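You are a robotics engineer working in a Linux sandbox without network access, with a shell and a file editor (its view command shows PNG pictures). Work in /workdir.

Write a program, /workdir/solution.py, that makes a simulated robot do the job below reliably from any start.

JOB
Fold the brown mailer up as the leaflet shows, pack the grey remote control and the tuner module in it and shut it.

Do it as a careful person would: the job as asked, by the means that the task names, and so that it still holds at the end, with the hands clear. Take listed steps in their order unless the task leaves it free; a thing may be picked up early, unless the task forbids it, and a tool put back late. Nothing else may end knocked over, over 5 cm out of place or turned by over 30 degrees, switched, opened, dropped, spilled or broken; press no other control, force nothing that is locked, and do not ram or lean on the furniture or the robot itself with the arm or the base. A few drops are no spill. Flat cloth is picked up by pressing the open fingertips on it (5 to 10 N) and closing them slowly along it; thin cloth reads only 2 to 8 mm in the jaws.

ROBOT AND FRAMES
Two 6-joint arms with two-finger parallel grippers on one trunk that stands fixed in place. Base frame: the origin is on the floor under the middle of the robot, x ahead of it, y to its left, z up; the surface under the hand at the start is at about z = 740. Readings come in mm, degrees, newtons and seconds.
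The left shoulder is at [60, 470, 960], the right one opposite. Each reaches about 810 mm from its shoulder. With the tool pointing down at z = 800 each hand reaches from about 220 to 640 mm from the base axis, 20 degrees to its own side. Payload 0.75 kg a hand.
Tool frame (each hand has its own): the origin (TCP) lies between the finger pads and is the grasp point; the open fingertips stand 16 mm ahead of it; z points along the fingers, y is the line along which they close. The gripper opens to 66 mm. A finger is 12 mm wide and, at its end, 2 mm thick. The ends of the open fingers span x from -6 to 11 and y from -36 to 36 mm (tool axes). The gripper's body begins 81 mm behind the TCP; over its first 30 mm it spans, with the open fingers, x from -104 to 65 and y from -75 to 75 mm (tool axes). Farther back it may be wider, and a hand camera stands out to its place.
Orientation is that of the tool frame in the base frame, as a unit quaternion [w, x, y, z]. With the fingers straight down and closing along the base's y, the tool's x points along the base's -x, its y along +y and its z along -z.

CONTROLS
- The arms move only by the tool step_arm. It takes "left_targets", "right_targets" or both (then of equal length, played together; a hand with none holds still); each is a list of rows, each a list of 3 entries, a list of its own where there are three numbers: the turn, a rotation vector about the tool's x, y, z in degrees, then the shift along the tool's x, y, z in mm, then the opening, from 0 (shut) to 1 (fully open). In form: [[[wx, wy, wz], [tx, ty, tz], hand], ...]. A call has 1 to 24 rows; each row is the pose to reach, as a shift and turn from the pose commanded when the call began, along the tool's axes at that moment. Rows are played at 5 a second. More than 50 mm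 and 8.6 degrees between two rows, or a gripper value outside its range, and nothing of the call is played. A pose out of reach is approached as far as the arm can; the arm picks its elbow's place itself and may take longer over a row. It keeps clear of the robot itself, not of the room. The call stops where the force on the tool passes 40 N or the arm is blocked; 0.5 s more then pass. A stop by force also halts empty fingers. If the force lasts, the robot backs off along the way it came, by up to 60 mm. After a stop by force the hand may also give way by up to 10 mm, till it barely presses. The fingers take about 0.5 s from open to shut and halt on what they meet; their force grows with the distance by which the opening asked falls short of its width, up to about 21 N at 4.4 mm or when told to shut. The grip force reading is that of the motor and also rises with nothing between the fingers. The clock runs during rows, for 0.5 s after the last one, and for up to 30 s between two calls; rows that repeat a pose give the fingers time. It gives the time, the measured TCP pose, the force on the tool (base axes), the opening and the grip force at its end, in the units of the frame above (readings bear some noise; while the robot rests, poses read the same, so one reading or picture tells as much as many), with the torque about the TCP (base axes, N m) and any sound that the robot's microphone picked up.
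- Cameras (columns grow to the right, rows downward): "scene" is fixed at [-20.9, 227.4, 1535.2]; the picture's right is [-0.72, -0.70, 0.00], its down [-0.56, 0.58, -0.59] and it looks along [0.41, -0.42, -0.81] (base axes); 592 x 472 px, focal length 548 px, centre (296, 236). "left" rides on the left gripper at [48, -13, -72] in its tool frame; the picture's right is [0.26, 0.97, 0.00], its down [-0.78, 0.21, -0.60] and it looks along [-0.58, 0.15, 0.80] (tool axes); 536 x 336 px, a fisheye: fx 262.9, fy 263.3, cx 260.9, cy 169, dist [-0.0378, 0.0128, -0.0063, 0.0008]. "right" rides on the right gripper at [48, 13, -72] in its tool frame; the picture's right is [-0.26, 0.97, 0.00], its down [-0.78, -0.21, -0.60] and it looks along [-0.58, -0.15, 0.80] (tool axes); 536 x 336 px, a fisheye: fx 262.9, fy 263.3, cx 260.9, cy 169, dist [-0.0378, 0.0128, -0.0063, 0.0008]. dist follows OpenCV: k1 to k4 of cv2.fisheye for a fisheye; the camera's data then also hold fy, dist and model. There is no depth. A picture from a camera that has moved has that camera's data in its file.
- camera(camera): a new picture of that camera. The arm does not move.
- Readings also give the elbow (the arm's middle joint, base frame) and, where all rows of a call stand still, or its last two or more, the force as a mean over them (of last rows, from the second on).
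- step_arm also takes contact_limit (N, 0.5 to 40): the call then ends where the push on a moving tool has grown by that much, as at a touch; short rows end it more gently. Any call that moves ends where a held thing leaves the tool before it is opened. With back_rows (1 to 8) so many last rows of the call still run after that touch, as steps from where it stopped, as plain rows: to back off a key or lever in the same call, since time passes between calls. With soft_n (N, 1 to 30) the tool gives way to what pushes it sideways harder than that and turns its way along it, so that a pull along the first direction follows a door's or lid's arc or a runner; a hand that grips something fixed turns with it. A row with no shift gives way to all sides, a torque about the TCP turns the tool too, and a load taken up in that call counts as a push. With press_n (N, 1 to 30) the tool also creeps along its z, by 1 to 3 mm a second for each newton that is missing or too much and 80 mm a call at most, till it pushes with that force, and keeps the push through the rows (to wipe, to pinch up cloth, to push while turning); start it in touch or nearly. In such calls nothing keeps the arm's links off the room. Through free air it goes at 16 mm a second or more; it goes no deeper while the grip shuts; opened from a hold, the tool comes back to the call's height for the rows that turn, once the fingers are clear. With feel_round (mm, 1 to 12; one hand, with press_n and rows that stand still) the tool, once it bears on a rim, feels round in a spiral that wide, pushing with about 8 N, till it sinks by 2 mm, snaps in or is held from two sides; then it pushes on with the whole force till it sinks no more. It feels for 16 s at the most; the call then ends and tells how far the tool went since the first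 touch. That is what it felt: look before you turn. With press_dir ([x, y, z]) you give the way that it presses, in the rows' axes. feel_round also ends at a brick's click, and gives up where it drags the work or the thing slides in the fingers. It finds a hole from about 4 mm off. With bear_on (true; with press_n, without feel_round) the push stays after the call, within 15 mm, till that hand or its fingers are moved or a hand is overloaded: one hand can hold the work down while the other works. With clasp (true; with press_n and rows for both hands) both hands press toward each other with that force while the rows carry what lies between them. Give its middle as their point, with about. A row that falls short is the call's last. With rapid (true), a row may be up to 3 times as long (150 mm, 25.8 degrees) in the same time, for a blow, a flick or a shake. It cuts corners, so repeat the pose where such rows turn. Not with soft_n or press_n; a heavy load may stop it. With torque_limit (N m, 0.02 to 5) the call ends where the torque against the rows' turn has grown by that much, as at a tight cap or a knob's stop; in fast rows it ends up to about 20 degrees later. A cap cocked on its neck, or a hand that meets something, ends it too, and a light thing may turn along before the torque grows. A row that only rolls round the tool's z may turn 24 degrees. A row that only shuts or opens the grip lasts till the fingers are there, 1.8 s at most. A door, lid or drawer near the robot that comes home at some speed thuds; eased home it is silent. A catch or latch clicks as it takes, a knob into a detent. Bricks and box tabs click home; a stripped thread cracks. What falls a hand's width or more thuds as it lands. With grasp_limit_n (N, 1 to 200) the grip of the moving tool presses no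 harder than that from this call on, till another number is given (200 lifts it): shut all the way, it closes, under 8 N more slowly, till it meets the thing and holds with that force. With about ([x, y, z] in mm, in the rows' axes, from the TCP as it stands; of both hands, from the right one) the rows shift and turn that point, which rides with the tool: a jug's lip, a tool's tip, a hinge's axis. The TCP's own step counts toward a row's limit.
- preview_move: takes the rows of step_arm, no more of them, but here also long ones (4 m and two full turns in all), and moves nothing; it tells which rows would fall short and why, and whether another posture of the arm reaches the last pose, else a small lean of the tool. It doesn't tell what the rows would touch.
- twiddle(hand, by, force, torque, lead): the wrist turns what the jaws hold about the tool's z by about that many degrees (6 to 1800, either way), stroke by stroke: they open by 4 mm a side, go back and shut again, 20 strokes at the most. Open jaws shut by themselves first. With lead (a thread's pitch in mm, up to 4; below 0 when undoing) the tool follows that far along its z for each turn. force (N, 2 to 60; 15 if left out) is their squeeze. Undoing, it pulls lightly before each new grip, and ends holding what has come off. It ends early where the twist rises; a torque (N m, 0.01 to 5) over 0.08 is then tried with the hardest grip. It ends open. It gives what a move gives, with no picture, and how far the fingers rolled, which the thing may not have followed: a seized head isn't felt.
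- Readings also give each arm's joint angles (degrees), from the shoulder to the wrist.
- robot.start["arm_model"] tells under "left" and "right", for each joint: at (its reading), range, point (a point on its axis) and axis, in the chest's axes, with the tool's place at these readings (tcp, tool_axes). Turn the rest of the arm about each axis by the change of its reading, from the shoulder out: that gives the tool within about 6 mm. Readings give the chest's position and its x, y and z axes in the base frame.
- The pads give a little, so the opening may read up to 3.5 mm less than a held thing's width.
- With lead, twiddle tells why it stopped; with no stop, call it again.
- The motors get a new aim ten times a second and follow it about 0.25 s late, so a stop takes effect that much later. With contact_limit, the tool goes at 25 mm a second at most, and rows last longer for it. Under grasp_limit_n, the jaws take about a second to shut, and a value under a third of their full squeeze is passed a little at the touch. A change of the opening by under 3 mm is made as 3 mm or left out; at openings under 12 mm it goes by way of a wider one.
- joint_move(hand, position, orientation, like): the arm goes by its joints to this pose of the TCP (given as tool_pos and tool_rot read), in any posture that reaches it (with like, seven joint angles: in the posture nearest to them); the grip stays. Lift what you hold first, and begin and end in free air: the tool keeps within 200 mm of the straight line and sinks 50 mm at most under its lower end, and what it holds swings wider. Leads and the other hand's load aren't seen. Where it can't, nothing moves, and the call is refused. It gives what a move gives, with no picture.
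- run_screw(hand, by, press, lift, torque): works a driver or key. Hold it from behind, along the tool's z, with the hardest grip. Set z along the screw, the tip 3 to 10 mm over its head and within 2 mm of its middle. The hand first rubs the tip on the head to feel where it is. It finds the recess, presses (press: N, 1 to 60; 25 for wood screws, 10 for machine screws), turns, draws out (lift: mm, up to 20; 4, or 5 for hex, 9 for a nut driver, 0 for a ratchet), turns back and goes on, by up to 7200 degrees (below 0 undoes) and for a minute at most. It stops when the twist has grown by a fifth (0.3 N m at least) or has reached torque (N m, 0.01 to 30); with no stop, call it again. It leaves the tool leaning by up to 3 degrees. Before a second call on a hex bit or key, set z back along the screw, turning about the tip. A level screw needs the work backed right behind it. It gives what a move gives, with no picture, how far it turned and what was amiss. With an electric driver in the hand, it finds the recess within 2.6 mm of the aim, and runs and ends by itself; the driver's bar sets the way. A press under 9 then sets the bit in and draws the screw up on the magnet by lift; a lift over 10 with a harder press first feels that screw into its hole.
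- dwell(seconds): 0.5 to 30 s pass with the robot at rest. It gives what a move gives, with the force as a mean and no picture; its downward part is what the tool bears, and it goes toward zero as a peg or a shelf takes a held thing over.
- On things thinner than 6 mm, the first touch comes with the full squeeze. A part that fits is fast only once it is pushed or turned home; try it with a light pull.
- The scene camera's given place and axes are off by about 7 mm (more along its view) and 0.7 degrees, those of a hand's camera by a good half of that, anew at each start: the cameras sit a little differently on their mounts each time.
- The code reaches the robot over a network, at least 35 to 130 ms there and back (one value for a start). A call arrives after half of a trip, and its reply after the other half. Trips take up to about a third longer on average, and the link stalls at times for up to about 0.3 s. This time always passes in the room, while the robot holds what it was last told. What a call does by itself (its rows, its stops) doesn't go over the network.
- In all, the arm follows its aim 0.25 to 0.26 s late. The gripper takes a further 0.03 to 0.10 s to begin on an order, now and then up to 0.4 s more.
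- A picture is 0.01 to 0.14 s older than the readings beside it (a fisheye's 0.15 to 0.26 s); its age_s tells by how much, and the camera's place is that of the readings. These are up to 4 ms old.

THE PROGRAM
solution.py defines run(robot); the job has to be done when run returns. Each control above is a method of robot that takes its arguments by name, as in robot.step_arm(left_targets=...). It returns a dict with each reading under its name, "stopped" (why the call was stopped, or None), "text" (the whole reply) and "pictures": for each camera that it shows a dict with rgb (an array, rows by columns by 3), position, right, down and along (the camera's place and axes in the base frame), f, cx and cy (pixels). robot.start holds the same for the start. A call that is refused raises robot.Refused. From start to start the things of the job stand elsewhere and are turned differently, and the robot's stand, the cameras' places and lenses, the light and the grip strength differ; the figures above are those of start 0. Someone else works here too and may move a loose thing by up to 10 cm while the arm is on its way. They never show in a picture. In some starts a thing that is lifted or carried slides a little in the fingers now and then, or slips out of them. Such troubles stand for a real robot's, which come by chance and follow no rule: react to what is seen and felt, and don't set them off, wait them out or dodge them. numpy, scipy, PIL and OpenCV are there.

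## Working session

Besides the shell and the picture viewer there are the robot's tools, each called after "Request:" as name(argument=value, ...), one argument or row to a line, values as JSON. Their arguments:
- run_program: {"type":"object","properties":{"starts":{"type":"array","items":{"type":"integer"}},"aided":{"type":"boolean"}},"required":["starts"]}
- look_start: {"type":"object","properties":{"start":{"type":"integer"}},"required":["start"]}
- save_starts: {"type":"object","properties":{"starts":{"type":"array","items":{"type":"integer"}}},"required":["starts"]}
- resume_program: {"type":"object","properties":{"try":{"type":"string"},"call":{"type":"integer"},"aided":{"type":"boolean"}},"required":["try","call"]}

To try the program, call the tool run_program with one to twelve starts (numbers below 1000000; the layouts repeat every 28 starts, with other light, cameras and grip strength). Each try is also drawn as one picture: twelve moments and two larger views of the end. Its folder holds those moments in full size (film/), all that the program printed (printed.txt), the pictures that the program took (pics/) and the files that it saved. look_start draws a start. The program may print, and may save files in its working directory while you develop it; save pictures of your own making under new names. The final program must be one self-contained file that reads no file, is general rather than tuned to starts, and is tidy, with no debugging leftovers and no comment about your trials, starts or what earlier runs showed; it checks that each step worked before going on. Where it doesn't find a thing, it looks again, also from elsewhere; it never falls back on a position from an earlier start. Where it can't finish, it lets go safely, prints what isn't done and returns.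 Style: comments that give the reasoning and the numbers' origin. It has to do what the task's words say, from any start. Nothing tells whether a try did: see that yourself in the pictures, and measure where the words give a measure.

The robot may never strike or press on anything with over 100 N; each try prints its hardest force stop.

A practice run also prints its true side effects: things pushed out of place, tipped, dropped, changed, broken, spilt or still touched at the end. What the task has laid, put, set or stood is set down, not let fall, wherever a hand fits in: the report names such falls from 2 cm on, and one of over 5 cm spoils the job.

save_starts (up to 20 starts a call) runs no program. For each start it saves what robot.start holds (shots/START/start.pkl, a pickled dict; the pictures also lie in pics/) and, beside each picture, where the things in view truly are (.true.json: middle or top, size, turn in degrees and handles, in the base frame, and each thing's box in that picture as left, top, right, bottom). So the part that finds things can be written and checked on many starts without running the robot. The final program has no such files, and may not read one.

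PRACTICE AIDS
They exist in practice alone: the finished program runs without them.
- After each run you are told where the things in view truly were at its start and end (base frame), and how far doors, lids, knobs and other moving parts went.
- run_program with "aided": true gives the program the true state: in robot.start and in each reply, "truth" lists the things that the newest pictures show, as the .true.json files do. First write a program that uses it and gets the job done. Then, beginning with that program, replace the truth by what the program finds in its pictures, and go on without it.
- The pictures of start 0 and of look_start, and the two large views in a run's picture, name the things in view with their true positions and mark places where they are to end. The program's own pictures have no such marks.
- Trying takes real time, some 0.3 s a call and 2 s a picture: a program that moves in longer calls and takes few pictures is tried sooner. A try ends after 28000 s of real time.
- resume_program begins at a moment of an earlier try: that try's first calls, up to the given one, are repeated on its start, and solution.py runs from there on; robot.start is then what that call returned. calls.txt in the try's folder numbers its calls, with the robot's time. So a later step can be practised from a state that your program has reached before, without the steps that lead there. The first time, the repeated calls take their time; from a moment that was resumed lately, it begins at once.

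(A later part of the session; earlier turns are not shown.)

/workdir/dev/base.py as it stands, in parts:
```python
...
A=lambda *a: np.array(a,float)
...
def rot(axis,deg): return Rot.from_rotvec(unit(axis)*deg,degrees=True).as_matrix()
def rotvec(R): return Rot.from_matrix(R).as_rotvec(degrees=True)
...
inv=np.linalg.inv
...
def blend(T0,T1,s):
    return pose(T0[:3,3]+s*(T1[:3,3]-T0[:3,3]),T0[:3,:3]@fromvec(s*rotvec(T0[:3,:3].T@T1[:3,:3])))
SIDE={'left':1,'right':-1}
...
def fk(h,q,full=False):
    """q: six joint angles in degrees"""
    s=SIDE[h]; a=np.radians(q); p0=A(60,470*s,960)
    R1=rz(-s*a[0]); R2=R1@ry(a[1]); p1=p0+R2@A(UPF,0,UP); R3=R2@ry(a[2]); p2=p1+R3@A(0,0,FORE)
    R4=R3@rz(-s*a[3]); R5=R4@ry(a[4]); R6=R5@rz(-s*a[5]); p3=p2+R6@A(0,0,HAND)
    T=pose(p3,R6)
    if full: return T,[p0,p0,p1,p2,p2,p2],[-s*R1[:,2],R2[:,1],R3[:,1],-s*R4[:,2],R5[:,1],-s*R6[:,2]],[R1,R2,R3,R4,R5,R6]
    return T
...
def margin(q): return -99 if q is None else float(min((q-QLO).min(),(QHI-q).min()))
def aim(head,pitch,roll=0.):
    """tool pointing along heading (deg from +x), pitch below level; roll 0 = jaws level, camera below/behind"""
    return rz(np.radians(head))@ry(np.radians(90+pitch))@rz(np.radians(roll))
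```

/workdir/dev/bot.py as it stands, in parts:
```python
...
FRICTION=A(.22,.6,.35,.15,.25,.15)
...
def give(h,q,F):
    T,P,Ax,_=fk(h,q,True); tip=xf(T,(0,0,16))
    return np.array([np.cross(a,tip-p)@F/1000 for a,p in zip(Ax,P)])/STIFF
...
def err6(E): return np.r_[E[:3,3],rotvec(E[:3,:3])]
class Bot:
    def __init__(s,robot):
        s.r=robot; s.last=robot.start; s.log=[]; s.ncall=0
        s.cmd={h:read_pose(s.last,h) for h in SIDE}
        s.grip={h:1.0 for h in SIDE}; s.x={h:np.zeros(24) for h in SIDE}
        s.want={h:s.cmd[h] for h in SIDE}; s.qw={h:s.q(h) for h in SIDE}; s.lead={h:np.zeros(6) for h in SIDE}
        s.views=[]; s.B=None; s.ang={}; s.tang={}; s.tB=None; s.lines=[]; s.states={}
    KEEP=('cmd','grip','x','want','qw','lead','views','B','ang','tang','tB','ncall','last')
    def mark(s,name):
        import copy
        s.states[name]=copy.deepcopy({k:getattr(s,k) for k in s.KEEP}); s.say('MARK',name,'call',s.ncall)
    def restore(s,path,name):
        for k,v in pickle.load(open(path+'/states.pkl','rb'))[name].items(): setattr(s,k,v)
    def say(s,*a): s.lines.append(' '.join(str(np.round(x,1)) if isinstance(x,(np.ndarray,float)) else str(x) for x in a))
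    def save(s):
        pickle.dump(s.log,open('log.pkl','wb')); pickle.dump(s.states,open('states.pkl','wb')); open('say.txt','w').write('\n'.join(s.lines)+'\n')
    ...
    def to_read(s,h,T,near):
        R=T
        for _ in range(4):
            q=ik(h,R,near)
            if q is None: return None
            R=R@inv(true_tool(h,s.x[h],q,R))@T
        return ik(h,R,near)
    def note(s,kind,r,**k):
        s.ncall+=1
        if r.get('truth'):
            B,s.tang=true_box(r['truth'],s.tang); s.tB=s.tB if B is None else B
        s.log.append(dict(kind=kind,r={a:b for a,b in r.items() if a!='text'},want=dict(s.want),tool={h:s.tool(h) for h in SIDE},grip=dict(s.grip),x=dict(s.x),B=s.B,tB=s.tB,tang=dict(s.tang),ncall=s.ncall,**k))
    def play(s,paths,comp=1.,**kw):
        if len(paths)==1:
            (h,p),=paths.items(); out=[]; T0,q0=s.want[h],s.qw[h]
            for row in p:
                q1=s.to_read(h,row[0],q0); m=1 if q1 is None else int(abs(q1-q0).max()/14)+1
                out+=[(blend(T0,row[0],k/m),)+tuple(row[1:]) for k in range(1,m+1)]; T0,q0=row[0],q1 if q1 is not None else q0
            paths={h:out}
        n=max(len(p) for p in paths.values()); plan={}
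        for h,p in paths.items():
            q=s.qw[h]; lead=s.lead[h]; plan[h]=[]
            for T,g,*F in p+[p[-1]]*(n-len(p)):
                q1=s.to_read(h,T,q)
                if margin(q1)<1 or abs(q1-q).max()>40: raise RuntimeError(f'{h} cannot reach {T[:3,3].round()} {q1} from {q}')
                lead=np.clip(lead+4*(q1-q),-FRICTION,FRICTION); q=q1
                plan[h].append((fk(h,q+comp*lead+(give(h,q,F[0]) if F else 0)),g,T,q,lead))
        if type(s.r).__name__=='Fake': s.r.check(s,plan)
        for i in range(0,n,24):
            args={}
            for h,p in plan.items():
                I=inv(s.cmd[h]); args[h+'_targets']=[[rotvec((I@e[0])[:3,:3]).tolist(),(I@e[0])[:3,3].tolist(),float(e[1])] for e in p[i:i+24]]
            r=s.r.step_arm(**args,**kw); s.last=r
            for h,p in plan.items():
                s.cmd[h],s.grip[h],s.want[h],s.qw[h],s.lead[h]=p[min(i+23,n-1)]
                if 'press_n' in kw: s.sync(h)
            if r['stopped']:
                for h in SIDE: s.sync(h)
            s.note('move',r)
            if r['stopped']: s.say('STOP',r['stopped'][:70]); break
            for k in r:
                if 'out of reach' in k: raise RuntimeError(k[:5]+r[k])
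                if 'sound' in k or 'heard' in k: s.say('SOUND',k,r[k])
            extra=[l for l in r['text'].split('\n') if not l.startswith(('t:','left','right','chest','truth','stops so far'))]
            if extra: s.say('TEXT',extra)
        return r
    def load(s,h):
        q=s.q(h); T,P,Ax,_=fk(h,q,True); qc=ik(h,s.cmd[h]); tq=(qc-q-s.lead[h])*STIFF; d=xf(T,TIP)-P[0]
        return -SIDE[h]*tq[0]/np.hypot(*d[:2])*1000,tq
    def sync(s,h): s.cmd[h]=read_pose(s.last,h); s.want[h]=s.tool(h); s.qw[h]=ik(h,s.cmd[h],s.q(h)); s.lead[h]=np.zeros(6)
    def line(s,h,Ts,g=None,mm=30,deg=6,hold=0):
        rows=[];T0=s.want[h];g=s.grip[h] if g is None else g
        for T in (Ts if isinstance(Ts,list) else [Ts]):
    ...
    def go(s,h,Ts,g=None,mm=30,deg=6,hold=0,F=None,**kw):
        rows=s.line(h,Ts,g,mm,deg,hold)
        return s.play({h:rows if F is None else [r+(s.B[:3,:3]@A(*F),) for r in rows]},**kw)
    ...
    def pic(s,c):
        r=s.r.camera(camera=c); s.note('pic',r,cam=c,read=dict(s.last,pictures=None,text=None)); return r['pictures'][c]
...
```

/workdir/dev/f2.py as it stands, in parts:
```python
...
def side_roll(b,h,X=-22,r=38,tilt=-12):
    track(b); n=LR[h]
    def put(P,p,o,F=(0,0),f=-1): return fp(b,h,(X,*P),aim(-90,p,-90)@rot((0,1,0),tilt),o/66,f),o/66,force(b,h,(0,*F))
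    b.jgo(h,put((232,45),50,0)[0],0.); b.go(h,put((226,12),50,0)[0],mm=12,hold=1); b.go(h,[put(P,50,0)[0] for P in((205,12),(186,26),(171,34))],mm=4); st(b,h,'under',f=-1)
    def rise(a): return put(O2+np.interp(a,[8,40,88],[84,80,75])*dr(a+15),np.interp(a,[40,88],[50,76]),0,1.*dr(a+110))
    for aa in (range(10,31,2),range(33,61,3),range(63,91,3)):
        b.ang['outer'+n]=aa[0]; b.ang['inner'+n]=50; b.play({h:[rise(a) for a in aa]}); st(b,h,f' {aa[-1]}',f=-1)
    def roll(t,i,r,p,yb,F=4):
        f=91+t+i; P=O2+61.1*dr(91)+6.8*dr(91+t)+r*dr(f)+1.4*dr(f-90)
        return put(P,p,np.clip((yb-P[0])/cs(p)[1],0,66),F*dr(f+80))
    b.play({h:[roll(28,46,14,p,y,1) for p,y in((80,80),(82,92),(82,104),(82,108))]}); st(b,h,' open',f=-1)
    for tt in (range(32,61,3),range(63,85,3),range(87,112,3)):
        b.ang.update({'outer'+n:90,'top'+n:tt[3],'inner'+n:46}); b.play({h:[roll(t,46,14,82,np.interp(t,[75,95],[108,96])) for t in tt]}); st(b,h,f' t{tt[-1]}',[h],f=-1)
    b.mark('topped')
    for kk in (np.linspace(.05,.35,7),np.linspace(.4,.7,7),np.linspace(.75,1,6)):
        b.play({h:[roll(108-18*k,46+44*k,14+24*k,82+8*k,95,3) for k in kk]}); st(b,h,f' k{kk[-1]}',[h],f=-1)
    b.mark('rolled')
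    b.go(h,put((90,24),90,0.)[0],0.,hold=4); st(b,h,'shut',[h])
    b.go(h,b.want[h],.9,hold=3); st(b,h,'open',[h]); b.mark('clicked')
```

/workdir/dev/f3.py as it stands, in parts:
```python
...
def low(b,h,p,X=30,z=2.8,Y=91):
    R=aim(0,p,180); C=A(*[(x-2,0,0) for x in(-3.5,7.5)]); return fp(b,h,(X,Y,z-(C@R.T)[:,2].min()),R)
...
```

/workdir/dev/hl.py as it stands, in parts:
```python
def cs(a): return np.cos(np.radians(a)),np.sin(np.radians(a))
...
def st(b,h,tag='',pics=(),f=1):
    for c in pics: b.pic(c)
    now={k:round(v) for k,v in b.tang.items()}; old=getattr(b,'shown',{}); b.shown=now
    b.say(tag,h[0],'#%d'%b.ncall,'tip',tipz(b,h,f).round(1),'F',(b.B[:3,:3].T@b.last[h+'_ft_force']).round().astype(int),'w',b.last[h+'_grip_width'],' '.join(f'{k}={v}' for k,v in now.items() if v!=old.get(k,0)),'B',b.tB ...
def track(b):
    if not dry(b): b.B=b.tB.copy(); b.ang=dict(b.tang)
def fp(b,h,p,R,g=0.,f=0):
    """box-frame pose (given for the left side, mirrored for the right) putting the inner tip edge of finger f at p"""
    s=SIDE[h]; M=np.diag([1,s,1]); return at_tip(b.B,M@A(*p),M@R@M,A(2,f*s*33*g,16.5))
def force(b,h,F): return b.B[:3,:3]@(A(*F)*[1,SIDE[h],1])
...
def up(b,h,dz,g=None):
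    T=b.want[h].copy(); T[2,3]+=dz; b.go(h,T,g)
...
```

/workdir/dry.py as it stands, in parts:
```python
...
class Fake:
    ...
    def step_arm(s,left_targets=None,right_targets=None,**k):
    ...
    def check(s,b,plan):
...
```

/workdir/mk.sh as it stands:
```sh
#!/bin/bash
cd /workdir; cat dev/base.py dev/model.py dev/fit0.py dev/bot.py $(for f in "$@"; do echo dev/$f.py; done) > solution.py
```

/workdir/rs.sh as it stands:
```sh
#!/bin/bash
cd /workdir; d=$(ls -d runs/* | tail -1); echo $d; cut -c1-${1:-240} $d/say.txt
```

```bash
cd /workdir; ./rs.sh 150
```

```text
runs/049_start10
under r #189 tip [-22.1 171.6  33.7] F [-1 -2 -4] w 0.0 fearL=90 outerL=2 innerL=19 fearR=84 outerR=8 topR=11 innerR=48 front=87 back=85 lid=1 bearL=9
 30 r #190 tip [-20.9 150.8  58.5] F [ 0 -4  0] w 0.0 outerR=35 topR=7 innerR=33 bearL=91 B [383. -12.] -1
 60 r #191 tip [-24.5 112.4  75.9] F [-4 -6  2] w 0.0 fearR=87 outerR=72 topR=3 innerR=25 back=84 B [383. -12.] -1
 90 r #192 tip [-17.9  77.9  73.7] F [ -4 -10   5] w 0.0 outerL=1 fearR=104 outerR=91 topR=32 innerR=37 bearL=94 bearR=96 B [386.  -8.] 0
 open r #193 tip [-21.2  70.4  75.2] F [4 7 2] w 32.8 fearR=89 outerR=86 topR=33 innerR=50 bearL=92 bearR=89 B [384.  -9.] -1
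 t59 r #195 tip [-22.4  71.6  60.9] F [1 1 6] w 36.1 outerR=83 topR=66 innerR=53 bearR=88 B [384.  -9.] -1
 t84 r #197 tip [-22.3  72.6  56.2] F [-5 -2  8] w 29.7 outerR=85 topR=59 innerR=74 bearR=89 B [384.  -9.] -1
 t111 r #199 tip [-22.2  79.   46.7] F [-1  5  5] w 19.0 fearR=90 outerR=90 topR=66 innerR=107 B [384. -10.] -2
MARK topped call 199
 k0.35 r #201 tip [-21.3  79.3  39.3] F [-4 -2  4] w 18.5 innerR=110 bearR=90 B [384. -10.] -2
 k0.7 r #203 tip [-21.2  80.9  30.6] F [-3 -2  3] w 14.8 topR=67 innerR=113 B [384. -10.] -2
 k1.0 r #205 tip [-21.3  81.3  27.4] F [-3  1  4] w 11.8  B [383. -10.] -2
MARK rolled call 205
shut r #207 tip [-21.7  92.9  27.1] F [-2 -2  7] w 8.4 fearL=89 bearL=91 B [383. -11.] -2
open r #209 tip [-23.3 117.7  25.6] F [-2 -3  2] w 59.6 fearR=89 outerR=87 topR=53 innerR=95 bearR=89 B [383. -11.] -2
MARK clicked call 209
```

```bash
cd /workdir; python3 - <<'E'
s=open('dev/f2.py').read()
s=s.replace("((80,80),(82,92),(82,104),(82,108))]","((80,80),(82,92),(82,104),(82,108),(76,108),(70,108),(64,108),(58,106),(52,102),(52,98),(52,95))]")
s=s.replace("roll(t,46,14,82,np.interp(t,[75,95],[108,96]))","roll(t,46,14,np.interp(t,[35,108],[52,80]),94)").replace("82+8*k,95,3","80+10*k,94,3")
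s=s.replace("(range(32,61,3),range(63,85,3),range(87,112,3))","(range(32,54,3),range(56,73,3),range(75,91,3),range(93,112,3))")
open('dev/f2.py','w').write(s)
E
./mk.sh hl f1 f2 f3 m; python3 dry.py 10 47 both 2>&1 | grep -e l/r -e ok -e Err -e push_lid
```

```text
dry ok 16 calls
```

Request:
resume_program(
  try="047_start10",
  call=186,
  aided=true,
)

```text
start 10: the program ran to its end; ended at 399 s after 25 calls; force stops 0; side effects: mailer left back ear is still touched; mailer right inner is still touched; mailer left front ear is still touched; picture: runs/050_start10/film.png
truly, at the start (base frame, mm): brown mailer middle [372.0, -4.0, 741.0], turned -90.0 degrees; grey remote control middle [371.0, -353.0, 749.0], turned 87.0 degrees; brown mailer inside top [376.0, -3.0, 743.0], turned -90.0 degrees; tuner module middle [395.0, 300.0, 748.0], turned 51.0 degrees; brown mailer right front ear middle [287.0, -119.0, 741.0], turned to -0.0 degrees (shut 90.0, open 0.0); brown mailer right outer wall middle [372.0, -128.0, 741.0], turned to -0.0 degrees (shut 90.0, open 0.0); brown mailer right wall top middle [373.0, -161.0, 741.0], turned to 0.0 degrees (shut 90.0, open 0.0); brown mailer right inner wall middle [373.0, -195.0, 741.0], turned to 0.0 degrees (shut 90.0, open 0.0); brown mailer left front ear middle [285.0, 111.0, 741.0], turned to -0.0 degrees (shut 90.0, open 0.0); brown mailer front wall middle [285.0, -4.0, 741.0], turned to 0.0 degrees (shut 90.0, open 0.0); brown mailer left outer wall middle [371.0, 120.0, 741.0], turned to -0.0 degrees (shut 90.0, open 0.0); brown mailer right back ear middle [458.0, -118.0, 741.0], turned to 0.0 degrees (shut 90.0, open 0.0); brown mailer left wall top middle [370.0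, 154.0, 741.0], turned to 0.0 degrees (shut 90.0, open 0.0); brown mailer left inner wall middle [370.0, 188.0, 741.0], turned to 0.0 degrees (shut 90.0, open 0.0); brown mailer back wall middle [459.0, -3.0, 741.0], turned to -0.0 degrees (shut 90.0, open 0.0); brown mailer left back ear middle [456.0, 112.0, 741.0], turned to 0.0 degrees (shut 90.0, open 0.0)
truly, at the end (base frame, mm): brown mailer middle [384.0, -10.0, 741.0], turned -91.0 degrees; grey remote control middle [371.0, -353.0, 749.0], turned 87.0 degrees; brown mailer inside top [388.0, -10.0, 743.0], turned -91.0 degrees; tuner module middle [395.0, 300.0, 748.0], turned 51.0 degrees; brown mailer right front ear middle [349.0, -99.0, 772.0], turned to 89.2 degrees (shut 90.0, open 0.0); brown mailer left back ear middle [421.0, 78.0, 773.0], turned to 91.8 degrees (shut 90.0, open 0.0); brown mailer right outer wall middle [381.0, -104.0, 772.0], turned to 87.5 degrees (shut 90.0, open 0.0); brown mailer right inner wall middle [382.0, -83.0, 780.0], turned to 77.7 degrees (shut 90.0, open 0.0); brown mailer right wall top middle [381.0, -102.0, 804.0], turned to 70.7 degrees (shut 90.0, open 0.0); brown mailer left outer wall middle [387.0, 114.0, 742.0], turned to 0.8 degrees (shut 90.0, open 0.0); brown mailer left front ear middle [353.0, 81.0, 772.0], turned to 89.7 degrees (shut 90.0, open 0.0); brown mailer right back ear middle [416.0, -101.0, 773.0], turned to 89.1 degrees (shut 90.0, open 0.0); brown mailer left wall top middle [388.0, 148.0, 742.0], turned to 0.1 degrees (shut 90.0, open 0.0); brown mailer front wall middle [326.0, -8.0, 772.0], turned to 87.1 degrees (shut 90.0, open 0.0); brown mailer left inner wall middle [389.0, 179.0, 753.0], turned to 18.9 degrees (shut 90.0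, open 0.0); brown mailer back wall middle [443.0, -11.0, 772.0], turned to 84.2 degrees (shut 90.0, open 0.0)
truly, parts that move: brown mailer right front ear turns from 90 (shut) to 0 (open) degrees: -0 at the start, -0 to 104.4 on the way, 89.2 at the end; brown mailer right outer wall turns from 90 (shut) to 0 (open) degrees: -0 at the start, -0 to 90.9 on the way, 87.5 at the end; brown mailer right wall top turns from 90 (shut) to 0 (open) degrees: 0 at the start, 0 to 82 on the way, 70.7 at the end; brown mailer right inner wall turns from 90 (shut) to 0 (open) degrees: 0 at the start, 0 to 90.2 on the way, 77.7 at the end; brown mailer left front ear turns from 90 (shut) to 0 (open) degrees: -0 at the start, -0 to 90.5 on the way, 89.7 at the end; brown mailer front wall turns from 90 (shut) to 0 (open) degrees: 0 at the start, 0 to 87.8 on the way, 87.1 at the end; brown mailer left outer wall turns from 90 (shut) to 0 (open) degrees: -0 at the start, -0 to 2.4 on the way, 0.8 at the end; brown mailer right back ear turns from 90 (shut) to 0 (open) degrees: 0 at the start, 0 to 96.1 on the way, 89.1 at the end
```

```bash
cd /workdir; ./rs.sh 150 | tail -n +5
```

```text
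 90 r #192 tip [-17.9  77.9  73.7] F [ -4 -10   5] w 0.0 outerL=1 fearR=104 outerR=91 topR=32 innerR=37 bearL=94 bearR=96 B [386.  -8.] 0
 open r #193 tip [-21.1  73.2  75.9] F [-2 -3  3] w 25.5 fearR=89 outerR=88 topR=31 innerR=45 bearL=92 bearR=89 B [384.  -9.] -1
 t53 r #195 tip [-21.3  72.9  64.7] F [-2 -5  5] w 25.2 outerR=86 topR=60 innerR=52 B [384.  -9.] -1
 t71 r #197 tip [-21.4  73.6  58.4] F [-4 -4  7] w 23.0 outerR=85 topR=75 innerR=51 B [384.  -9.] -1
 t90 r #199 tip [-21.2  74.9  52.8] F [-2  0  4] w 21.6 outerR=88 topR=76 innerR=72 B [384.  -9.] -1
 t111 r #201 tip [-21.4  78.2  48.1] F [-2  3  7] w 17.1 outerR=89 topR=82 innerR=85 B [384. -10.] -1
MARK topped call 201
 k0.35 r #203 tip [-21.6  76.6  41.9] F [-3 -1  5] w 16.5  B [384. -10.] -1
 k0.7 r #205 tip [-21.   75.7  37.3] F [-3  0  8] w 15.1 innerR=86 B [384. -10.] -1
 k1.0 r #207 tip [-20.9  75.6  36.4] F [-6 -4 18] w 14.8  B [384. -10.] -1
MARK rolled call 207
shut r #209 tip [-20.5  91.6  36.3] F [-3 -2 19] w 14.6 fearR=90 outerR=90 topR=78 innerR=90 bearR=90 B [384. -10.] -1
open r #211 tip [-22.4 117.4  25.6] F [ 0 -1  3] w 59.1 fearR=89 outerR=87 topR=71 innerR=78 bearR=89 B [384. -10.] -1
MARK clicked call 211
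```

```bash
cd /workdir; cat > dev/m.py <<'E'
def main(b):
    b.restore('/workdir/runs/050_start10','topped'); b.ang.update(b.tang); h='right'; track(b)
    def put(P,p,o,F=(0,0),f=1): return fp(b,h,(-22,*P),aim(-90,p,-90)@rot((0,1,0),-12),o/66,f),o/66,force(b,h,(0,*F))
    b.play({h:[put((95,z),p,o) for z,p,o in((46,83,24),(44,86,30),(38,90,34),(32,90,34),(28,90,34),(28,90,34))]}); st(b,h,'low')
    for o,z in((26,28),(20,29),(16,30),(12,31),(8,31),(0,31)):
        b.play({h:[put((95,z),90,max(o,8.4))[:1]+(o/66,)]*2}); st(b,h,f'o {o} {b.last[h+"_grasp_force"]}')
    b.mark('pinched')
    for z in (28,25,22,19):
        b.play({h:[put((95,z),90,8.4,(0,-4))[:1]+(0.,A(0,0,-4))]*2}); st(b,h,f'z {z} {b.last[h+"_grasp_force"]}')
    b.pic(h); b.mark('pushed')
    b.go(h,b.want[h],.9,hold=3); st(b,h,'open',[h]); b.mark('clicked')
E
./mk.sh hl f1 f2 f3 m; python3 dry.py 10 50 topped 2>&1 | grep -e l/r -e ok -e Err -e push_lid
```

```text
dry ok 12 calls
```

Request:
resume_program(
  try="050_start10",
  call=201,
  aided=true,
)

```text
start 10: the program ran to its end; ended at 404 s after 14 calls; force stops 0; side effects: mailer left back ear is still touched; mailer right inner is still touched; mailer left front ear is still touched; picture: runs/051_start10/film.png
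truly, at the start (base frame, mm): brown mailer middle [372.0, -4.0, 741.0], turned -90.0 degrees; grey remote control middle [371.0, -353.0, 749.0], turned 87.0 degrees; brown mailer inside top [376.0, -3.0, 743.0], turned -90.0 degrees; tuner module middle [395.0, 300.0, 748.0], turned 51.0 degrees; brown mailer right front ear middle [287.0, -119.0, 741.0], turned to -0.0 degrees (shut 90.0, open 0.0); brown mailer right outer wall middle [372.0, -128.0, 741.0], turned to -0.0 degrees (shut 90.0, open 0.0); brown mailer right wall top middle [373.0, -161.0, 741.0], turned to 0.0 degrees (shut 90.0, open 0.0); brown mailer right inner wall middle [373.0, -195.0, 741.0], turned to 0.0 degrees (shut 90.0, open 0.0); brown mailer left front ear middle [285.0, 111.0, 741.0], turned to -0.0 degrees (shut 90.0, open 0.0); brown mailer front wall middle [285.0, -4.0, 741.0], turned to 0.0 degrees (shut 90.0, open 0.0); brown mailer left outer wall middle [371.0, 120.0, 741.0], turned to -0.0 degrees (shut 90.0, open 0.0); brown mailer right back ear middle [458.0, -118.0, 741.0], turned to 0.0 degrees (shut 90.0, open 0.0); brown mailer left wall top middle [370.0, 154.0, 741.0], turned to 0.0 degrees (shut 90.0, open 0.0); brown mailer left inner wall middle [370.0, 188.0, 741.0], turned to 0.0 degrees (shut 90.0, open 0.0); brown mailer back wall middle [459.0, -3.0, 741.0], turned to -0.0 degrees (shut 90.0, open 0.0); brown mailer left back ear middle [456.0, 112.0, 741.0], turned to 0.0 degrees (shut 90.0, open 0.0)
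truly, at the end (base frame, mm): brown mailer middle [384.0, -11.0, 742.0], turned -91.0 degrees; grey remote control middle [371.0, -353.0, 749.0], turned 87.0 degrees; brown mailer inside top [388.0, -11.0, 743.0], turned -91.0 degrees; tuner module middle [395.0, 300.0, 748.0], turned 51.0 degrees; brown mailer right front ear middle [348.0, -101.0, 773.0], turned to 89.5 degrees (shut 90.0, open 0.0); brown mailer right outer wall middle [382.0, -105.0, 772.0], turned to 89.8 degrees (shut 90.0, open 0.0); brown mailer right inner wall middle [382.0, -97.0, 775.0], turned to 108.8 degrees (shut 90.0, open 0.0); brown mailer left back ear middle [420.0, 78.0, 773.0], turned to 90.8 degrees (shut 90.0, open 0.0); brown mailer right wall top middle [382.0, -101.0, 804.0], turned to 69.5 degrees (shut 90.0, open 0.0); brown mailer left outer wall middle [386.0, 113.0, 742.0], turned to 0.8 degrees (shut 90.0, open 0.0); brown mailer left front ear middle [351.0, 80.0, 773.0], turned to 88.6 degrees (shut 90.0, open 0.0); brown mailer right back ear middle [417.0, -102.0, 774.0], turned to 89.5 degrees (shut 90.0, open 0.0); brown mailer left wall top middle [387.0, 147.0, 742.0], turned to 0.1 degrees (shut 90.0, open 0.0); brown mailer left inner wall middle [387.0, 178.0, 753.0], turned to 18.9 degrees (shut 90.0, open 0.0); brown mailer front wall middle [324.0, -10.0, 772.0], turned to 84.7 degrees (shut 90.0, open 0.0); brown mailer back wall middle [444.0, -12.0, 772.0], turned to 83.3 degrees (shut 90.0, open 0.0)
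truly, parts that move: brown mailer right front ear turns from 90 (shut) to 0 (open) degrees: -0 at the start, -0 to 104.4 on the way, 89.5 at the end; brown mailer right outer wall turns from 90 (shut) to 0 (open) degrees: -0 at the start, -0 to 90.9 on the way, 89.8 at the end; brown mailer right wall top turns from 90 (shut) to 0 (open) degrees: 0 at the start, 0 to 82 on the way, 69.5 at the end; brown mailer right inner wall turns from 90 (shut) to 0 (open) degrees: 0 at the start, 0 to 110.2 on the way, 108.8 at the end; brown mailer left front ear turns from 90 (shut) to 0 (open) degrees: -0 at the start, -0 to 90.5 on the way, 88.6 at the end; brown mailer front wall turns from 90 (shut) to 0 (open) degrees: 0 at the start, 0 to 87.8 on the way, 84.7 at the end; brown mailer left outer wall turns from 90 (shut) to 0 (open) degrees: -0 at the start, -0 to 2.4 on the way, 0.8 at the end; brown mailer right back ear turns from 90 (shut) to 0 (open) degrees: 0 at the start, 0 to 96.1 on the way, 89.5 at the end
```

```bash
cd /workdir; ./rs.sh 250
```

```text
runs/051_start10
low r #202 tip [-23.6  96.4  27.5] F [-1 -2  4] w 34.2 fearL=90 outerL=1 innerL=19 fearR=89 outerR=88 topR=74 innerR=74 front=87 back=84 lid=1 bearL=92 bearR=89 tuck=1 B [384. -10.] -1
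o 26 1.2 r #203 tip [-22.3  95.1  25.9] F [ 5  8 -2] w 24.6 outerR=89 topR=79 innerR=80 B [384.  -9.] -1
o 20 2.2 r #204 tip [-22.1  95.2  26.4] F [ 5 10 -4] w 18.5 topR=82 innerR=85 B [384.  -9.] -1
STOP stopped in row 2 (right hand): the held thing left the tool; the comma
o 16 0.5 r #205 tip [-22.8  95.1  27.6] F [-2 -1  0] w 16.0 topR=69 innerR=101 B [384. -10.] -2
o 12 2.0 r #206 tip [-23.5  96.   29.4] F [ 5 10 -4] w 13.4 fearR=90 topR=72 innerR=102 bearL=91 B [383. -11.] -2
o 8 16.7 r #207 tip [-22.9  96.   28.9] F [ 4  8 -4] w 8.4 fearL=89 outerR=90 topR=70 innerR=110 front=86 bearR=90 B [383. -11.] -1
o 0 20.2 r #208 tip [-22.5  96.2  29.1] F [ 4  6 -4] w 8.4 front=85 B [384. -12.] -1
MARK pinched call 208
z 28 20.9 r #209 tip [-22.1  96.5  27.3] F [ 0  1 11] w 8.4 fearL=88 back=83 B [383. -11.] -1
z 25 19.8 r #210 tip [-21.8  96.3  27.2] F [-1  1 15] w 8.4  B [383. -11.] -1
z 22 20.3 r #211 tip [-21.7  96.2  27.1] F [-2 -1 19] w 8.4  B [384. -11.] -1
z 19 20.0 r #212 tip [-21.4  95.9  26.5] F [-5 -6 22] w 8.4 topR=72 innerR=108 B [384. -11.] -1
MARK pushed call 213
open r #215 tip [-22.7 125.4  15.5] F [-1 -1  2] w 59.9 fearL=89 topR=70 innerR=109 B [384. -11.] -1
MARK clicked call 215
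```

```bash
cd /workdir; cat > dev/m.py <<'E'
def main(b):
    b.restore('/workdir/runs/051_start10','clicked'); b.ang.update(b.tang); h='right'; track(b)
    def put(P,p,o,F=(0,0),f=1): return fp(b,h,(-22,*P),aim(-90,p,-90)@rot((0,1,0),-12),o/66,f),o/66,force(b,h,(0,*F))
    up(b,h,75); b.go(h,put((89,80),90,0)[0],0.,hold=3); b.go(h,put((89,69),90,0)[0],0.,mm=4,hold=1); st(b,h,'over')
    for F in (3,6,10,15,20):
        b.play({h:[put((89,65),90,0,(0,-F))]*2}); st(b,h,f'F {F}')
    up(b,h,30); st(b,h,'up',[h]); b.mark('seated')
    o='left'; b.go(o,b.want[o],.4,hold=2); b.go(o,[low(b,o,48,10,35),low(b,o,52,-14,100)],mm=12); st(b,o,'free',[o,'scene']); b.mark('free')
E
./mk.sh hl f1 f2 f3 m; python3 dry.py 10 51 clicked 2>&1 | grep -e l/r -e ok -e Err -e push_lid
```

```text
['main:522', 'up:354', 'go:268', 'play:233', 'step_arm:17'] AssertionError((9, 'right', 0, array([-24.87768024,  11.81501746, -49.9540631 ]), array([-3.36510847, -4.9342735 , -1.45494839])))
```

Request:
resume_program(
  try="051_start10",
  call=215,
  aided=true,
)

```text
start 10: the program crashed; ended at 413 s after 9 calls; force stops 0; side effects: mailer left front ear is still touched; mailer left back ear is still touched; mailer right inner is still touched; picture: runs/052_start10/film.png
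truly, at the start (base frame, mm): brown mailer middle [372.0, -4.0, 741.0], turned -90.0 degrees; grey remote control middle [371.0, -353.0, 749.0], turned 87.0 degrees; brown mailer inside top [376.0, -3.0, 743.0], turned -90.0 degrees; tuner module middle [395.0, 300.0, 748.0], turned 51.0 degrees; brown mailer right front ear middle [287.0, -119.0, 741.0], turned to -0.0 degrees (shut 90.0, open 0.0); brown mailer right outer wall middle [372.0, -128.0, 741.0], turned to -0.0 degrees (shut 90.0, open 0.0); brown mailer right wall top middle [373.0, -161.0, 741.0], turned to 0.0 degrees (shut 90.0, open 0.0); brown mailer right inner wall middle [373.0, -195.0, 741.0], turned to 0.0 degrees (shut 90.0, open 0.0); brown mailer left front ear middle [285.0, 111.0, 741.0], turned to -0.0 degrees (shut 90.0, open 0.0); brown mailer front wall middle [285.0, -4.0, 741.0], turned to 0.0 degrees (shut 90.0, open 0.0); brown mailer left outer wall middle [371.0, 120.0, 741.0], turned to -0.0 degrees (shut 90.0, open 0.0); brown mailer right back ear middle [458.0, -118.0, 741.0], turned to 0.0 degrees (shut 90.0, open 0.0); brown mailer left wall top middle [370.0, 154.0, 741.0], turned to 0.0 degrees (shut 90.0, open 0.0); brown mailer left inner wall middle [370.0, 188.0, 741.0], turned to 0.0 degrees (shut 90.0, open 0.0); brown mailer back wall middle [459.0, -3.0, 741.0], turned to -0.0 degrees (shut 90.0, open 0.0); brown mailer left back ear middle [456.0, 112.0, 741.0], turned to 0.0 degrees (shut 90.0, open 0.0)
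truly, at the end (base frame, mm): brown mailer middle [384.0, -11.0, 741.0], turned -91.0 degrees; grey remote control middle [371.0, -353.0, 749.0], turned 87.0 degrees; brown mailer inside top [388.0, -11.0, 743.0], turned -91.0 degrees; tuner module middle [395.0, 300.0, 748.0], turned 51.0 degrees; brown mailer left back ear middle [420.0, 78.0, 773.0], turned to 90.7 degrees (shut 90.0, open 0.0); brown mailer right inner wall middle [382.0, -112.0, 801.0], turned to 70.0 degrees (shut 90.0, open 0.0); brown mailer left outer wall middle [386.0, 113.0, 742.0], turned to 0.8 degrees (shut 90.0, open 0.0); brown mailer left front ear middle [351.0, 80.0, 773.0], turned to 88.4 degrees (shut 90.0, open 0.0); brown mailer right front ear middle [347.0, -101.0, 773.0], turned to 88.2 degrees (shut 90.0, open 0.0); brown mailer right wall top middle [381.0, -142.0, 792.0], turned to 48.7 degrees (shut 90.0, open 0.0); brown mailer right outer wall middle [382.0, -124.0, 765.0], turned to 51.1 degrees (shut 90.0, open 0.0); brown mailer left wall top middle [387.0, 146.0, 742.0], turned to 0.1 degrees (shut 90.0, open 0.0); brown mailer right back ear middle [417.0, -101.0, 773.0], turned to 91.5 degrees (shut 90.0, open 0.0); brown mailer right lid wing middle [451.0, -117.0, 857.0], turned to 0.0 degrees (shut 90.0, open 0.0); brown mailer left inner wall middle [387.0, 178.0, 753.0], turned to 18.9 degrees (shut 90.0, open 0.0); brown mailer back wall middle [444.0, -12.0, 772.0], turned to 83.2 degrees (shut 90.0, open 0.0)
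truly, parts that move: brown mailer right front ear turns from 90 (shut) to 0 (open) degrees: -0 at the start, -0 to 89.9 on the way, 88.2 at the end; brown mailer right outer wall turns from 90 (shut) to 0 (open) degrees: -0 at the start, -0 to 90.3 on the way, 51.1 at the end; brown mailer right wall top turns from 90 (shut) to 0 (open) degrees: 0 at the start, 0 to 82 on the way, 48.7 at the end; brown mailer right inner wall turns from 90 (shut) to 0 (open) degrees: 0 at the start, 0 to 110.2 on the way, 70 at the end; brown mailer left front ear turns from 90 (shut) to 0 (open) degrees: -0 at the start, -0 to 89.9 on the way, 88.4 at the end; brown mailer front wall turns from 90 (shut) to 0 (open) degrees: 0 at the start, 0 to 87.2 on the way, 84.7 at the end; brown mailer left outer wall turns from 90 (shut) to 0 (open) degrees: -0 at the start, -0 to 0.8 on the way, 0.8 at the end; brown mailer right back ear turns from 90 (shut) to 0 (open) degrees: 0 at the start, 0 to 92 on the way, 91.5 at the end
Traceback (most recent call last):
  File "solution.py", line 332, in run
    try: main(b)
         ~~~~^^^
  File "solution.py", line 522, in main
    up(b,h,30); st(b,h,'up',[h]); b.mark('seated')
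    ~~^^^^^^^^
  File "solution.py", line 354, in up
    T=b.want[h].copy(); T[2,3]+=dz; b.go(h,T,g)
                                    ~~~~^^^^^^^
  File "solution.py", line 268, in go
    return s.play({h:rows if F is None else [r+(s.B[:3,:3]@A(*F),) for r in rows]},**kw)
           ~~~~~~^^^^^^^^^^^^^^^^^^^^^^^^^^^^^^^^^^^^^^^^^^^^^^^^^^^^^^^^^^^^^^^^^^^^^^^
  File "solution.py", line 233, in play
    r=s.r.step_arm(**args,**kw); s.last=r
Refused: row 1 steps farther than a row can; nothing moved
```

```bash
cd /workdir; ./rs.sh 250
```

```text
runs/052_start10
over r #218 tip [-20.8  91.3  68.8] F [1 1 3] w 0.0 fearL=88 outerL=1 innerL=19 fearR=85 outerR=50 topR=48 innerR=69 front=85 back=83 lid=1 bearL=91 bearR=87 tuck=1 B [384. -11.] -1
F 3 r #219 tip [-21.   89.6  66.4] F [ 0 -2 10] w 0.0 fearR=88 outerR=51 topR=49 innerR=70 bearR=91 B [384. -11.] -1
F 6 r #220 tip [-21.   89.1  66.4] F [ 3  4 14] w 0.0 fearR=89 outerR=52 bearR=92 B [384. -11.] -1
F 10 r #221 tip [-21.   89.4  66.3] F [ 2  0 16] w 0.0  B [384. -11.] -1
F 15 r #222 tip [-21.1  89.9  66.1] F [ 2 -1 23] w 0.0 fearR=88 outerR=51 B [384. -11.] -1
F 20 r #223 tip [-21.2  90.3  65.9] F [ 3 -1 28] w 0.0  B [384. -11.] -1
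```

```bash
cd /workdir; python3 - <<'E'
s=open('dev/bot.py').read()
a=s.index("    def play("); z=s.index("    def load(")
s=s[:a]+'''    def play(s,paths,comp=1.,**kw):
        n=max(len(p) for p in paths.values()); plan={h:[] for h in paths}; paths={h:p+[p[-1]]*(n-len(p)) for h,p in paths.items()}
        now={h:(s.cmd[h],s.grip[h],s.want[h],s.qw[h],s.lead[h]) for h in paths}; F0={h:s.F.get(h,np.zeros(3)) for h in paths}
        def step(h,prev,T,g,F):
            q=s.to_read(h,T,prev[3])
            if margin(q)<1: raise RuntimeError(f'{h} cannot reach {T[:3,3].round()} {q} from {prev[3]}')
            lead=np.clip(prev[4]+4*(q-prev[3]),-FRICTION,FRICTION)
            return fk(h,q+comp*lead+give(h,q,F)),g,T,q,lead
        for i in range(n):
            goal={h:(p[i][0],p[i][1],p[i][2] if len(p[i])>2 else np.zeros(3)) for h,p in paths.items()}; m=1
            for h in paths:
                e=step(h,now[h],*goal[h]); d=err6(inv(now[h][0])@e[0])
                if abs(e[3]-now[h][3]).max()>100: raise RuntimeError(f'{h} wrist flip {e[3]} {now[h][3]}')
                m=max(m,int(max(np.linalg.norm(d[:3])/42,np.linalg.norm(d[3:])/8,abs(e[3]-now[h][3]).max()/14))+1)
            for h,(T,g,F) in goal.items():
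                T0=now[h][2]
                for k in range(1,m+1): now[h]=step(h,now[h],blend(T0,T,k/m),g,F0[h]+(F-F0[h])*k/m); plan[h].append(now[h])
                F0[h]=F
        n=len(plan[h]); s.F.update(F0)
        if type(s.r).__name__=='Fake': s.r.check(s,plan)
        i=0
        while i<n:
            args={}
            for h,p in plan.items():
                I=inv(s.cmd[h]); args[h+'_targets']=[[rotvec((I@e[0])[:3,:3]).tolist(),(I@e[0])[:3,3].tolist(),float(e[1])] for e in p[i:i+24]]
            r=s.r.step_arm(**args,**kw); s.last=r; i+=24
            for h,p in plan.items():
                s.cmd[h],s.grip[h],s.want[h],s.qw[h],s.lead[h]=p[min(i-1,n-1)]
                if 'press_n' in kw: s.sync(h)
            if r['stopped']:
                for h in SIDE: s.sync(h)
            s.note('move',r)
            if r['stopped']: s.say('STOP',r['stopped']); break
            for k in r:
                if 'out of reach' in k: raise RuntimeError(k[:5]+r[k])
                if 'sound' in k or 'heard' in k: s.say('SOUND',k,r[k])
            extra=[l for l in r['text'].split('\\n') if not l.startswith(('t:','left','right','chest','truth','stops so far'))]
            if extra: s.say('TEXT',extra)
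        return r
'''+s[z:]
s=s.replace("s.views=[]; s.B=None;","s.F={}; s.views=[]; s.B=None;").replace("KEEP=('cmd',","KEEP=('F','cmd',").replace("s.lead[h]=np.zeros(6)\n","s.lead[h]=np.zeros(6); s.F[h]=np.zeros(3)\n")
open('dev/bot.py','w').write(s)
s=open('dev/f2.py').read()
a=s.index("    for aa in (range(10,31,2)")
s=s[:a]+'''    for aa in (range(10,31,2),range(33,61,3),range(63,85,3)):
        b.ang['outer'+n]=aa[0]; b.ang['inner'+n]=50; b.play({h:[rise(a) for a in aa]}); st(b,h,f' {aa[-1]}',f=-1)
    track(b); b.mark('risen'); side_close(b,h)
def side_close(b,h,X=-22,tilt=-12):
    n=LR[h]
    def put(P,p,o,F=(0,0),f=-1): return fp(b,h,(X,*P),aim(-90,p,-90)@rot((0,1,0),tilt),o/66,f),o/66,force(b,h,(0,*F))
    def two(Y,z,p,yb=94.5,F=(0,0)): return put((Y,z),p,np.clip((yb-Y)/cs(p)[1],0,66),F)
    b.play({h:[two(75,75,p,y) for p,y in((80,77),(82,92),(82,104),(82,108),(76,108),(70,108),(64,108),(58,106),(52,102),(52,98),(52,94))]}); st(b,h,' open',f=-1); track(b)
    for zz in (range(73,63,-1),range(63,57,-1),range(57,52,-1),range(52,47,-1)):
        b.play({h:[two(np.interp(z,[52,62,75],[78.5,77.5,75]),z,np.interp(z,[48,72],[80,52]),94.5,(-1.5,-4)) for z in zz]}); st(b,h,f' z{zz[-1]}',[h],f=-1)
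    b.mark('topped')
    b.play({h:[two(Y,z,p,95) for Y,z,p in((74,46,83),(68,43,86),(64,38,90),(62,32,90),(62,28,90),(62,28,90))]}); st(b,h,'low')
    for YY in ((66,69,72,75,78),(80,82,83.5,85,86,86)):
        b.play({h:[two(Y,30,90,95) for Y in YY]}); st(b,h,f'Y {YY[-1]} {b.last[h+"_grasp_force"]}')
    b.play({h:[two(86.5,30,90,95)]*3}); st(b,h,'shut',[h]); b.mark('pinched')
    b.go(h,b.want[h],.5,hold=3); st(b,h,'open',[h]); up(b,h,50); st(b,h,'up'); b.mark('clicked')
'''
open('dev/f2.py','w').write(s)
E
cat > dev/m.py <<'E'
def main(b):
    b.restore('/workdir/runs/047_start10','both'); b.ang.update(b.tang); b.F['left']=A(0,0,-10)
    side_roll(b,'right')
E
./mk.sh hl f1 f2 f3 m; python3 dry.py 10 47 both 2>&1 | grep -e l/r -e ok -e Err -e push_lid
```

```text
dry ok 17 calls
```

Request:
resume_program(
  try="047_start10",
  call=186,
  aided=true,
)

```text
start 10: the program ran to its end; ended at 399 s after 23 calls; force stops 0; side effects: mailer left front ear is still touched; mailer left back ear is still touched; mailer right inner is still touched; picture: runs/053_start10/film.png
truly, at the start (base frame, mm): brown mailer middle [372.0, -4.0, 741.0], turned -90.0 degrees; grey remote control middle [371.0, -353.0, 749.0], turned 87.0 degrees; brown mailer inside top [376.0, -3.0, 743.0], turned -90.0 degrees; tuner module middle [395.0, 300.0, 748.0], turned 51.0 degrees; brown mailer right front ear middle [287.0, -119.0, 741.0], turned to -0.0 degrees (shut 90.0, open 0.0); brown mailer right outer wall middle [372.0, -128.0, 741.0], turned to -0.0 degrees (shut 90.0, open 0.0); brown mailer right wall top middle [373.0, -161.0, 741.0], turned to 0.0 degrees (shut 90.0, open 0.0); brown mailer right inner wall middle [373.0, -195.0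, 741.0], turned to 0.0 degrees (shut 90.0, open 0.0); brown mailer left front ear middle [285.0, 111.0, 741.0], turned to -0.0 degrees (shut 90.0, open 0.0); brown mailer front wall middle [285.0, -4.0, 741.0], turned to 0.0 degrees (shut 90.0, open 0.0); brown mailer left outer wall middle [371.0, 120.0, 741.0], turned to -0.0 degrees (shut 90.0, open 0.0); brown mailer right back ear middle [458.0, -118.0, 741.0], turned to 0.0 degrees (shut 90.0, open 0.0); brown mailer left wall top middle [370.0, 154.0, 741.0], turned to 0.0 degrees (shut 90.0, open 0.0); brown mailer left inner wall middle [370.0, 188.0, 741.0], turned to 0.0 degrees (shut 90.0, open 0.0); brown mailer back wall middle [459.0, -3.0, 741.0], turned to -0.0 degrees (shut 90.0, open 0.0); brown mailer left back ear middle [456.0, 112.0, 741.0], turned to 0.0 degrees (shut 90.0, open 0.0)
truly, at the end (base frame, mm): brown mailer middle [384.0, -13.0, 743.0], turned -91.0 degrees; grey remote control middle [371.0, -353.0, 749.0], turned 87.0 degrees; brown mailer inside top [388.0, -13.0, 745.0], turned -91.0 degrees; tuner module middle [395.0, 300.0, 748.0], turned 51.0 degrees; brown mailer left back ear middle [420.0, 77.0, 774.0], turned to 90.2 degrees (shut 90.0, open 0.0); brown mailer right inner wall middle [383.0, -99.0, 812.0], turned to 65.2 degrees (shut 90.0, open 0.0); brown mailer left outer wall middle [385.0, 111.0, 742.0], turned to 1.3 degrees (shut 90.0, open 0.0); brown mailer right wall top middle [383.0, -129.0, 805.0], turned to 40.0 degrees (shut 90.0, open 0.0); brown mailer left front ear middle [348.0, 78.0, 774.0], turned to 88.3 degrees (shut 90.0, open 0.0); brown mailer right front ear middle [347.0, -104.0, 778.0], turned to 85.0 degrees (shut 90.0, open 0.0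); brown mailer right outer wall middle [383.0, -119.0, 774.0], turned to 65.7 degrees (shut 90.0, open 0.0); brown mailer left wall top middle [385.0, 145.0, 742.0], turned to 0.1 degrees (shut 90.0, open 0.0); brown mailer right back ear middle [418.0, -104.0, 777.0], turned to 87.2 degrees (shut 90.0, open 0.0); brown mailer right lid wing middle [453.0, -116.0, 861.0], turned to 0.0 degrees (shut 90.0, open 0.0); brown mailer left inner wall middle [385.0, 176.0, 752.0], turned to 18.9 degrees (shut 90.0, open 0.0); brown mailer back wall middle [444.0, -13.0, 774.0], turned to 82.8 degrees (shut 90.0, open 0.0)
truly, parts that move: brown mailer right front ear turns from 90 (shut) to 0 (open) degrees: -0 at the start, -0 to 97.3 on the way, 85 at the end; brown mailer right outer wall turns from 90 (shut) to 0 (open) degrees: -0 at the start, -0 to 90.7 on the way, 65.7 at the end; brown mailer right wall top turns from 90 (shut) to 0 (open) degrees: 0 at the start, 0 to 72.3 on the way, 40 at the end; brown mailer right inner wall turns from 90 (shut) to 0 (open) degrees: 0 at the start, 0 to 111.3 on the way, 65.2 at the end; brown mailer left front ear turns from 90 (shut) to 0 (open) degrees: -0 at the start, -0 to 90.1 on the way, 88.3 at the end; brown mailer front wall turns from 90 (shut) to 0 (open) degrees: 0 at the start, 0 to 87.8 on the way, 82.7 at the end; brown mailer left outer wall turns from 90 (shut) to 0 (open) degrees: -0 at the start, -0 to 2.4 on the way, 1.3 at the end; brown mailer right back ear turns from 90 (shut) to 0 (open) degrees: 0 at the start, 0 to 94 on the way, 87.2 at the end
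```

```bash
cd /workdir; ./rs.sh 200 | tail -n +5
```

```text
 84 r #192 tip [-21.   87.2  74.1] F [ -7 -14   6] w 0.0 outerL=1 fearR=97 outerR=91 topR=14 innerR=30 bearL=93 bearR=94 B [384. -10.] 0
MARK risen call 192
 open r #193 tip [-21.5  73.2  76.5] F [-5 -6  3] w 24.6 fearR=90 outerR=90 topR=27 innerR=45 bearL=92 bearR=90 B [384. -10.] -1
 z64 r #195 tip [-21.   74.9  64.9] F [-3 -6  8] w 21.0 topR=43 innerR=70 B [384. -10.] -1
 z58 r #197 tip [-20.9  75.6  59.5] F [-2 -7  7] w 19.0 topR=55 innerR=77 B [384. -10.] -1
 z53 r #199 tip [-21.8  75.7  53.3] F [-2 -7  6] w 18.2 topR=66 innerR=81 B [384. -10.] -1
STOP stopped in row 5 (right hand): the held thing left the tool; the commanded pose is now the measured one
 z48 r #201 tip [-24.3  76.6  45. ] F [-1 -2  1] w 17.4 fearR=89 outerR=89 topR=72 innerR=87 bearR=89 B [383. -10.] -1
MARK topped call 201
low r #202 tip [-22.   95.3  27.7] F [-3 -4  5] w 31.4 fearR=90 outerR=90 topR=68 innerR=82 bearR=90 B [383. -10.] -1
Y 78 1.5 r #203 tip [-22.   95.9  27.9] F [ 5  9 -4] w 16.5 fearL=89 fearR=89 outerR=89 topR=72 innerR=98 front=85 bearL=91 bearR=89 B [383. -10.] -1
STOP stopped in row 6 (right hand): the held thing left the tool; the commanded pose is now the measured one
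Y 86 19.8 r #204 tip [-22.   95.7  28.2] F [-1 -2  0] w 8.4 fearR=90 outerR=90 topR=70 innerR=111 front=84 back=83 bearR=90 B [383. -11.] -1
shut r #206 tip [-22.7  96.3  28.1] F [4 9 0] w 9.0 topR=69 front=83 B [383. -12.] -1
MARK pinched call 206
open r #208 tip [-22.8 108.3  28.3] F [ 5  9 -2] w 33.3 fearL=88 fearR=89 outerR=89 topR=62 innerR=99 bearR=89 B [383. -12.] -1
up r #209 tip [-23.2 110.5  77.4] F [ 0  0 -4] w 33.0 fearR=85 outerR=66 topR=40 innerR=65 bearL=90 bearR=87 B [384. -13.] -1
MARK clicked call 209
```

```bash
cd /workdir; python3 - <<'E'
s=open('dev/f2.py').read()
a=s.index("    b.play({h:[two(75,75"); z=s.index("    b.mark('topped')")
s=s[:a]+'''    b.play({h:[two(85,74,p,y,(-2,0)) for p,y in((76,87),(76,92),(74,100),(70,104),(66,104))]}); st(b,h,' open',f=-1)
    for zz in (range(73,68,-1),range(68,63,-1),range(63,58,-1),range(58,53,-1),range(53,49,-1)):
        b.play({h:[two(np.interp(z,[50,56,63,69,73.5],[77,79,80,81.5,85]),z,np.interp(z,[50,64],[80,66]),np.interp(z,[62,68],[95,104]),(-2.5,np.interp(z,[68,73],[-7,-3]))) for z in zz]}); st(b,h,f' z{zz[-1]}',[h],f=-1)
'''+s[z:]
open('dev/f2.py','w').write(s)
E
cat > dev/m.py <<'E'
def main(b):
    b.restore('/workdir/runs/053_start10','risen'); b.ang.update(b.tang)
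    side_close(b,'right')
E
./mk.sh hl f1 f2 f3 m; python3 dry.py 10 53 risen 2>&1 | grep -e l/r -e ok -e Err -e push_lid
```

```text
dry ok 12 calls
```

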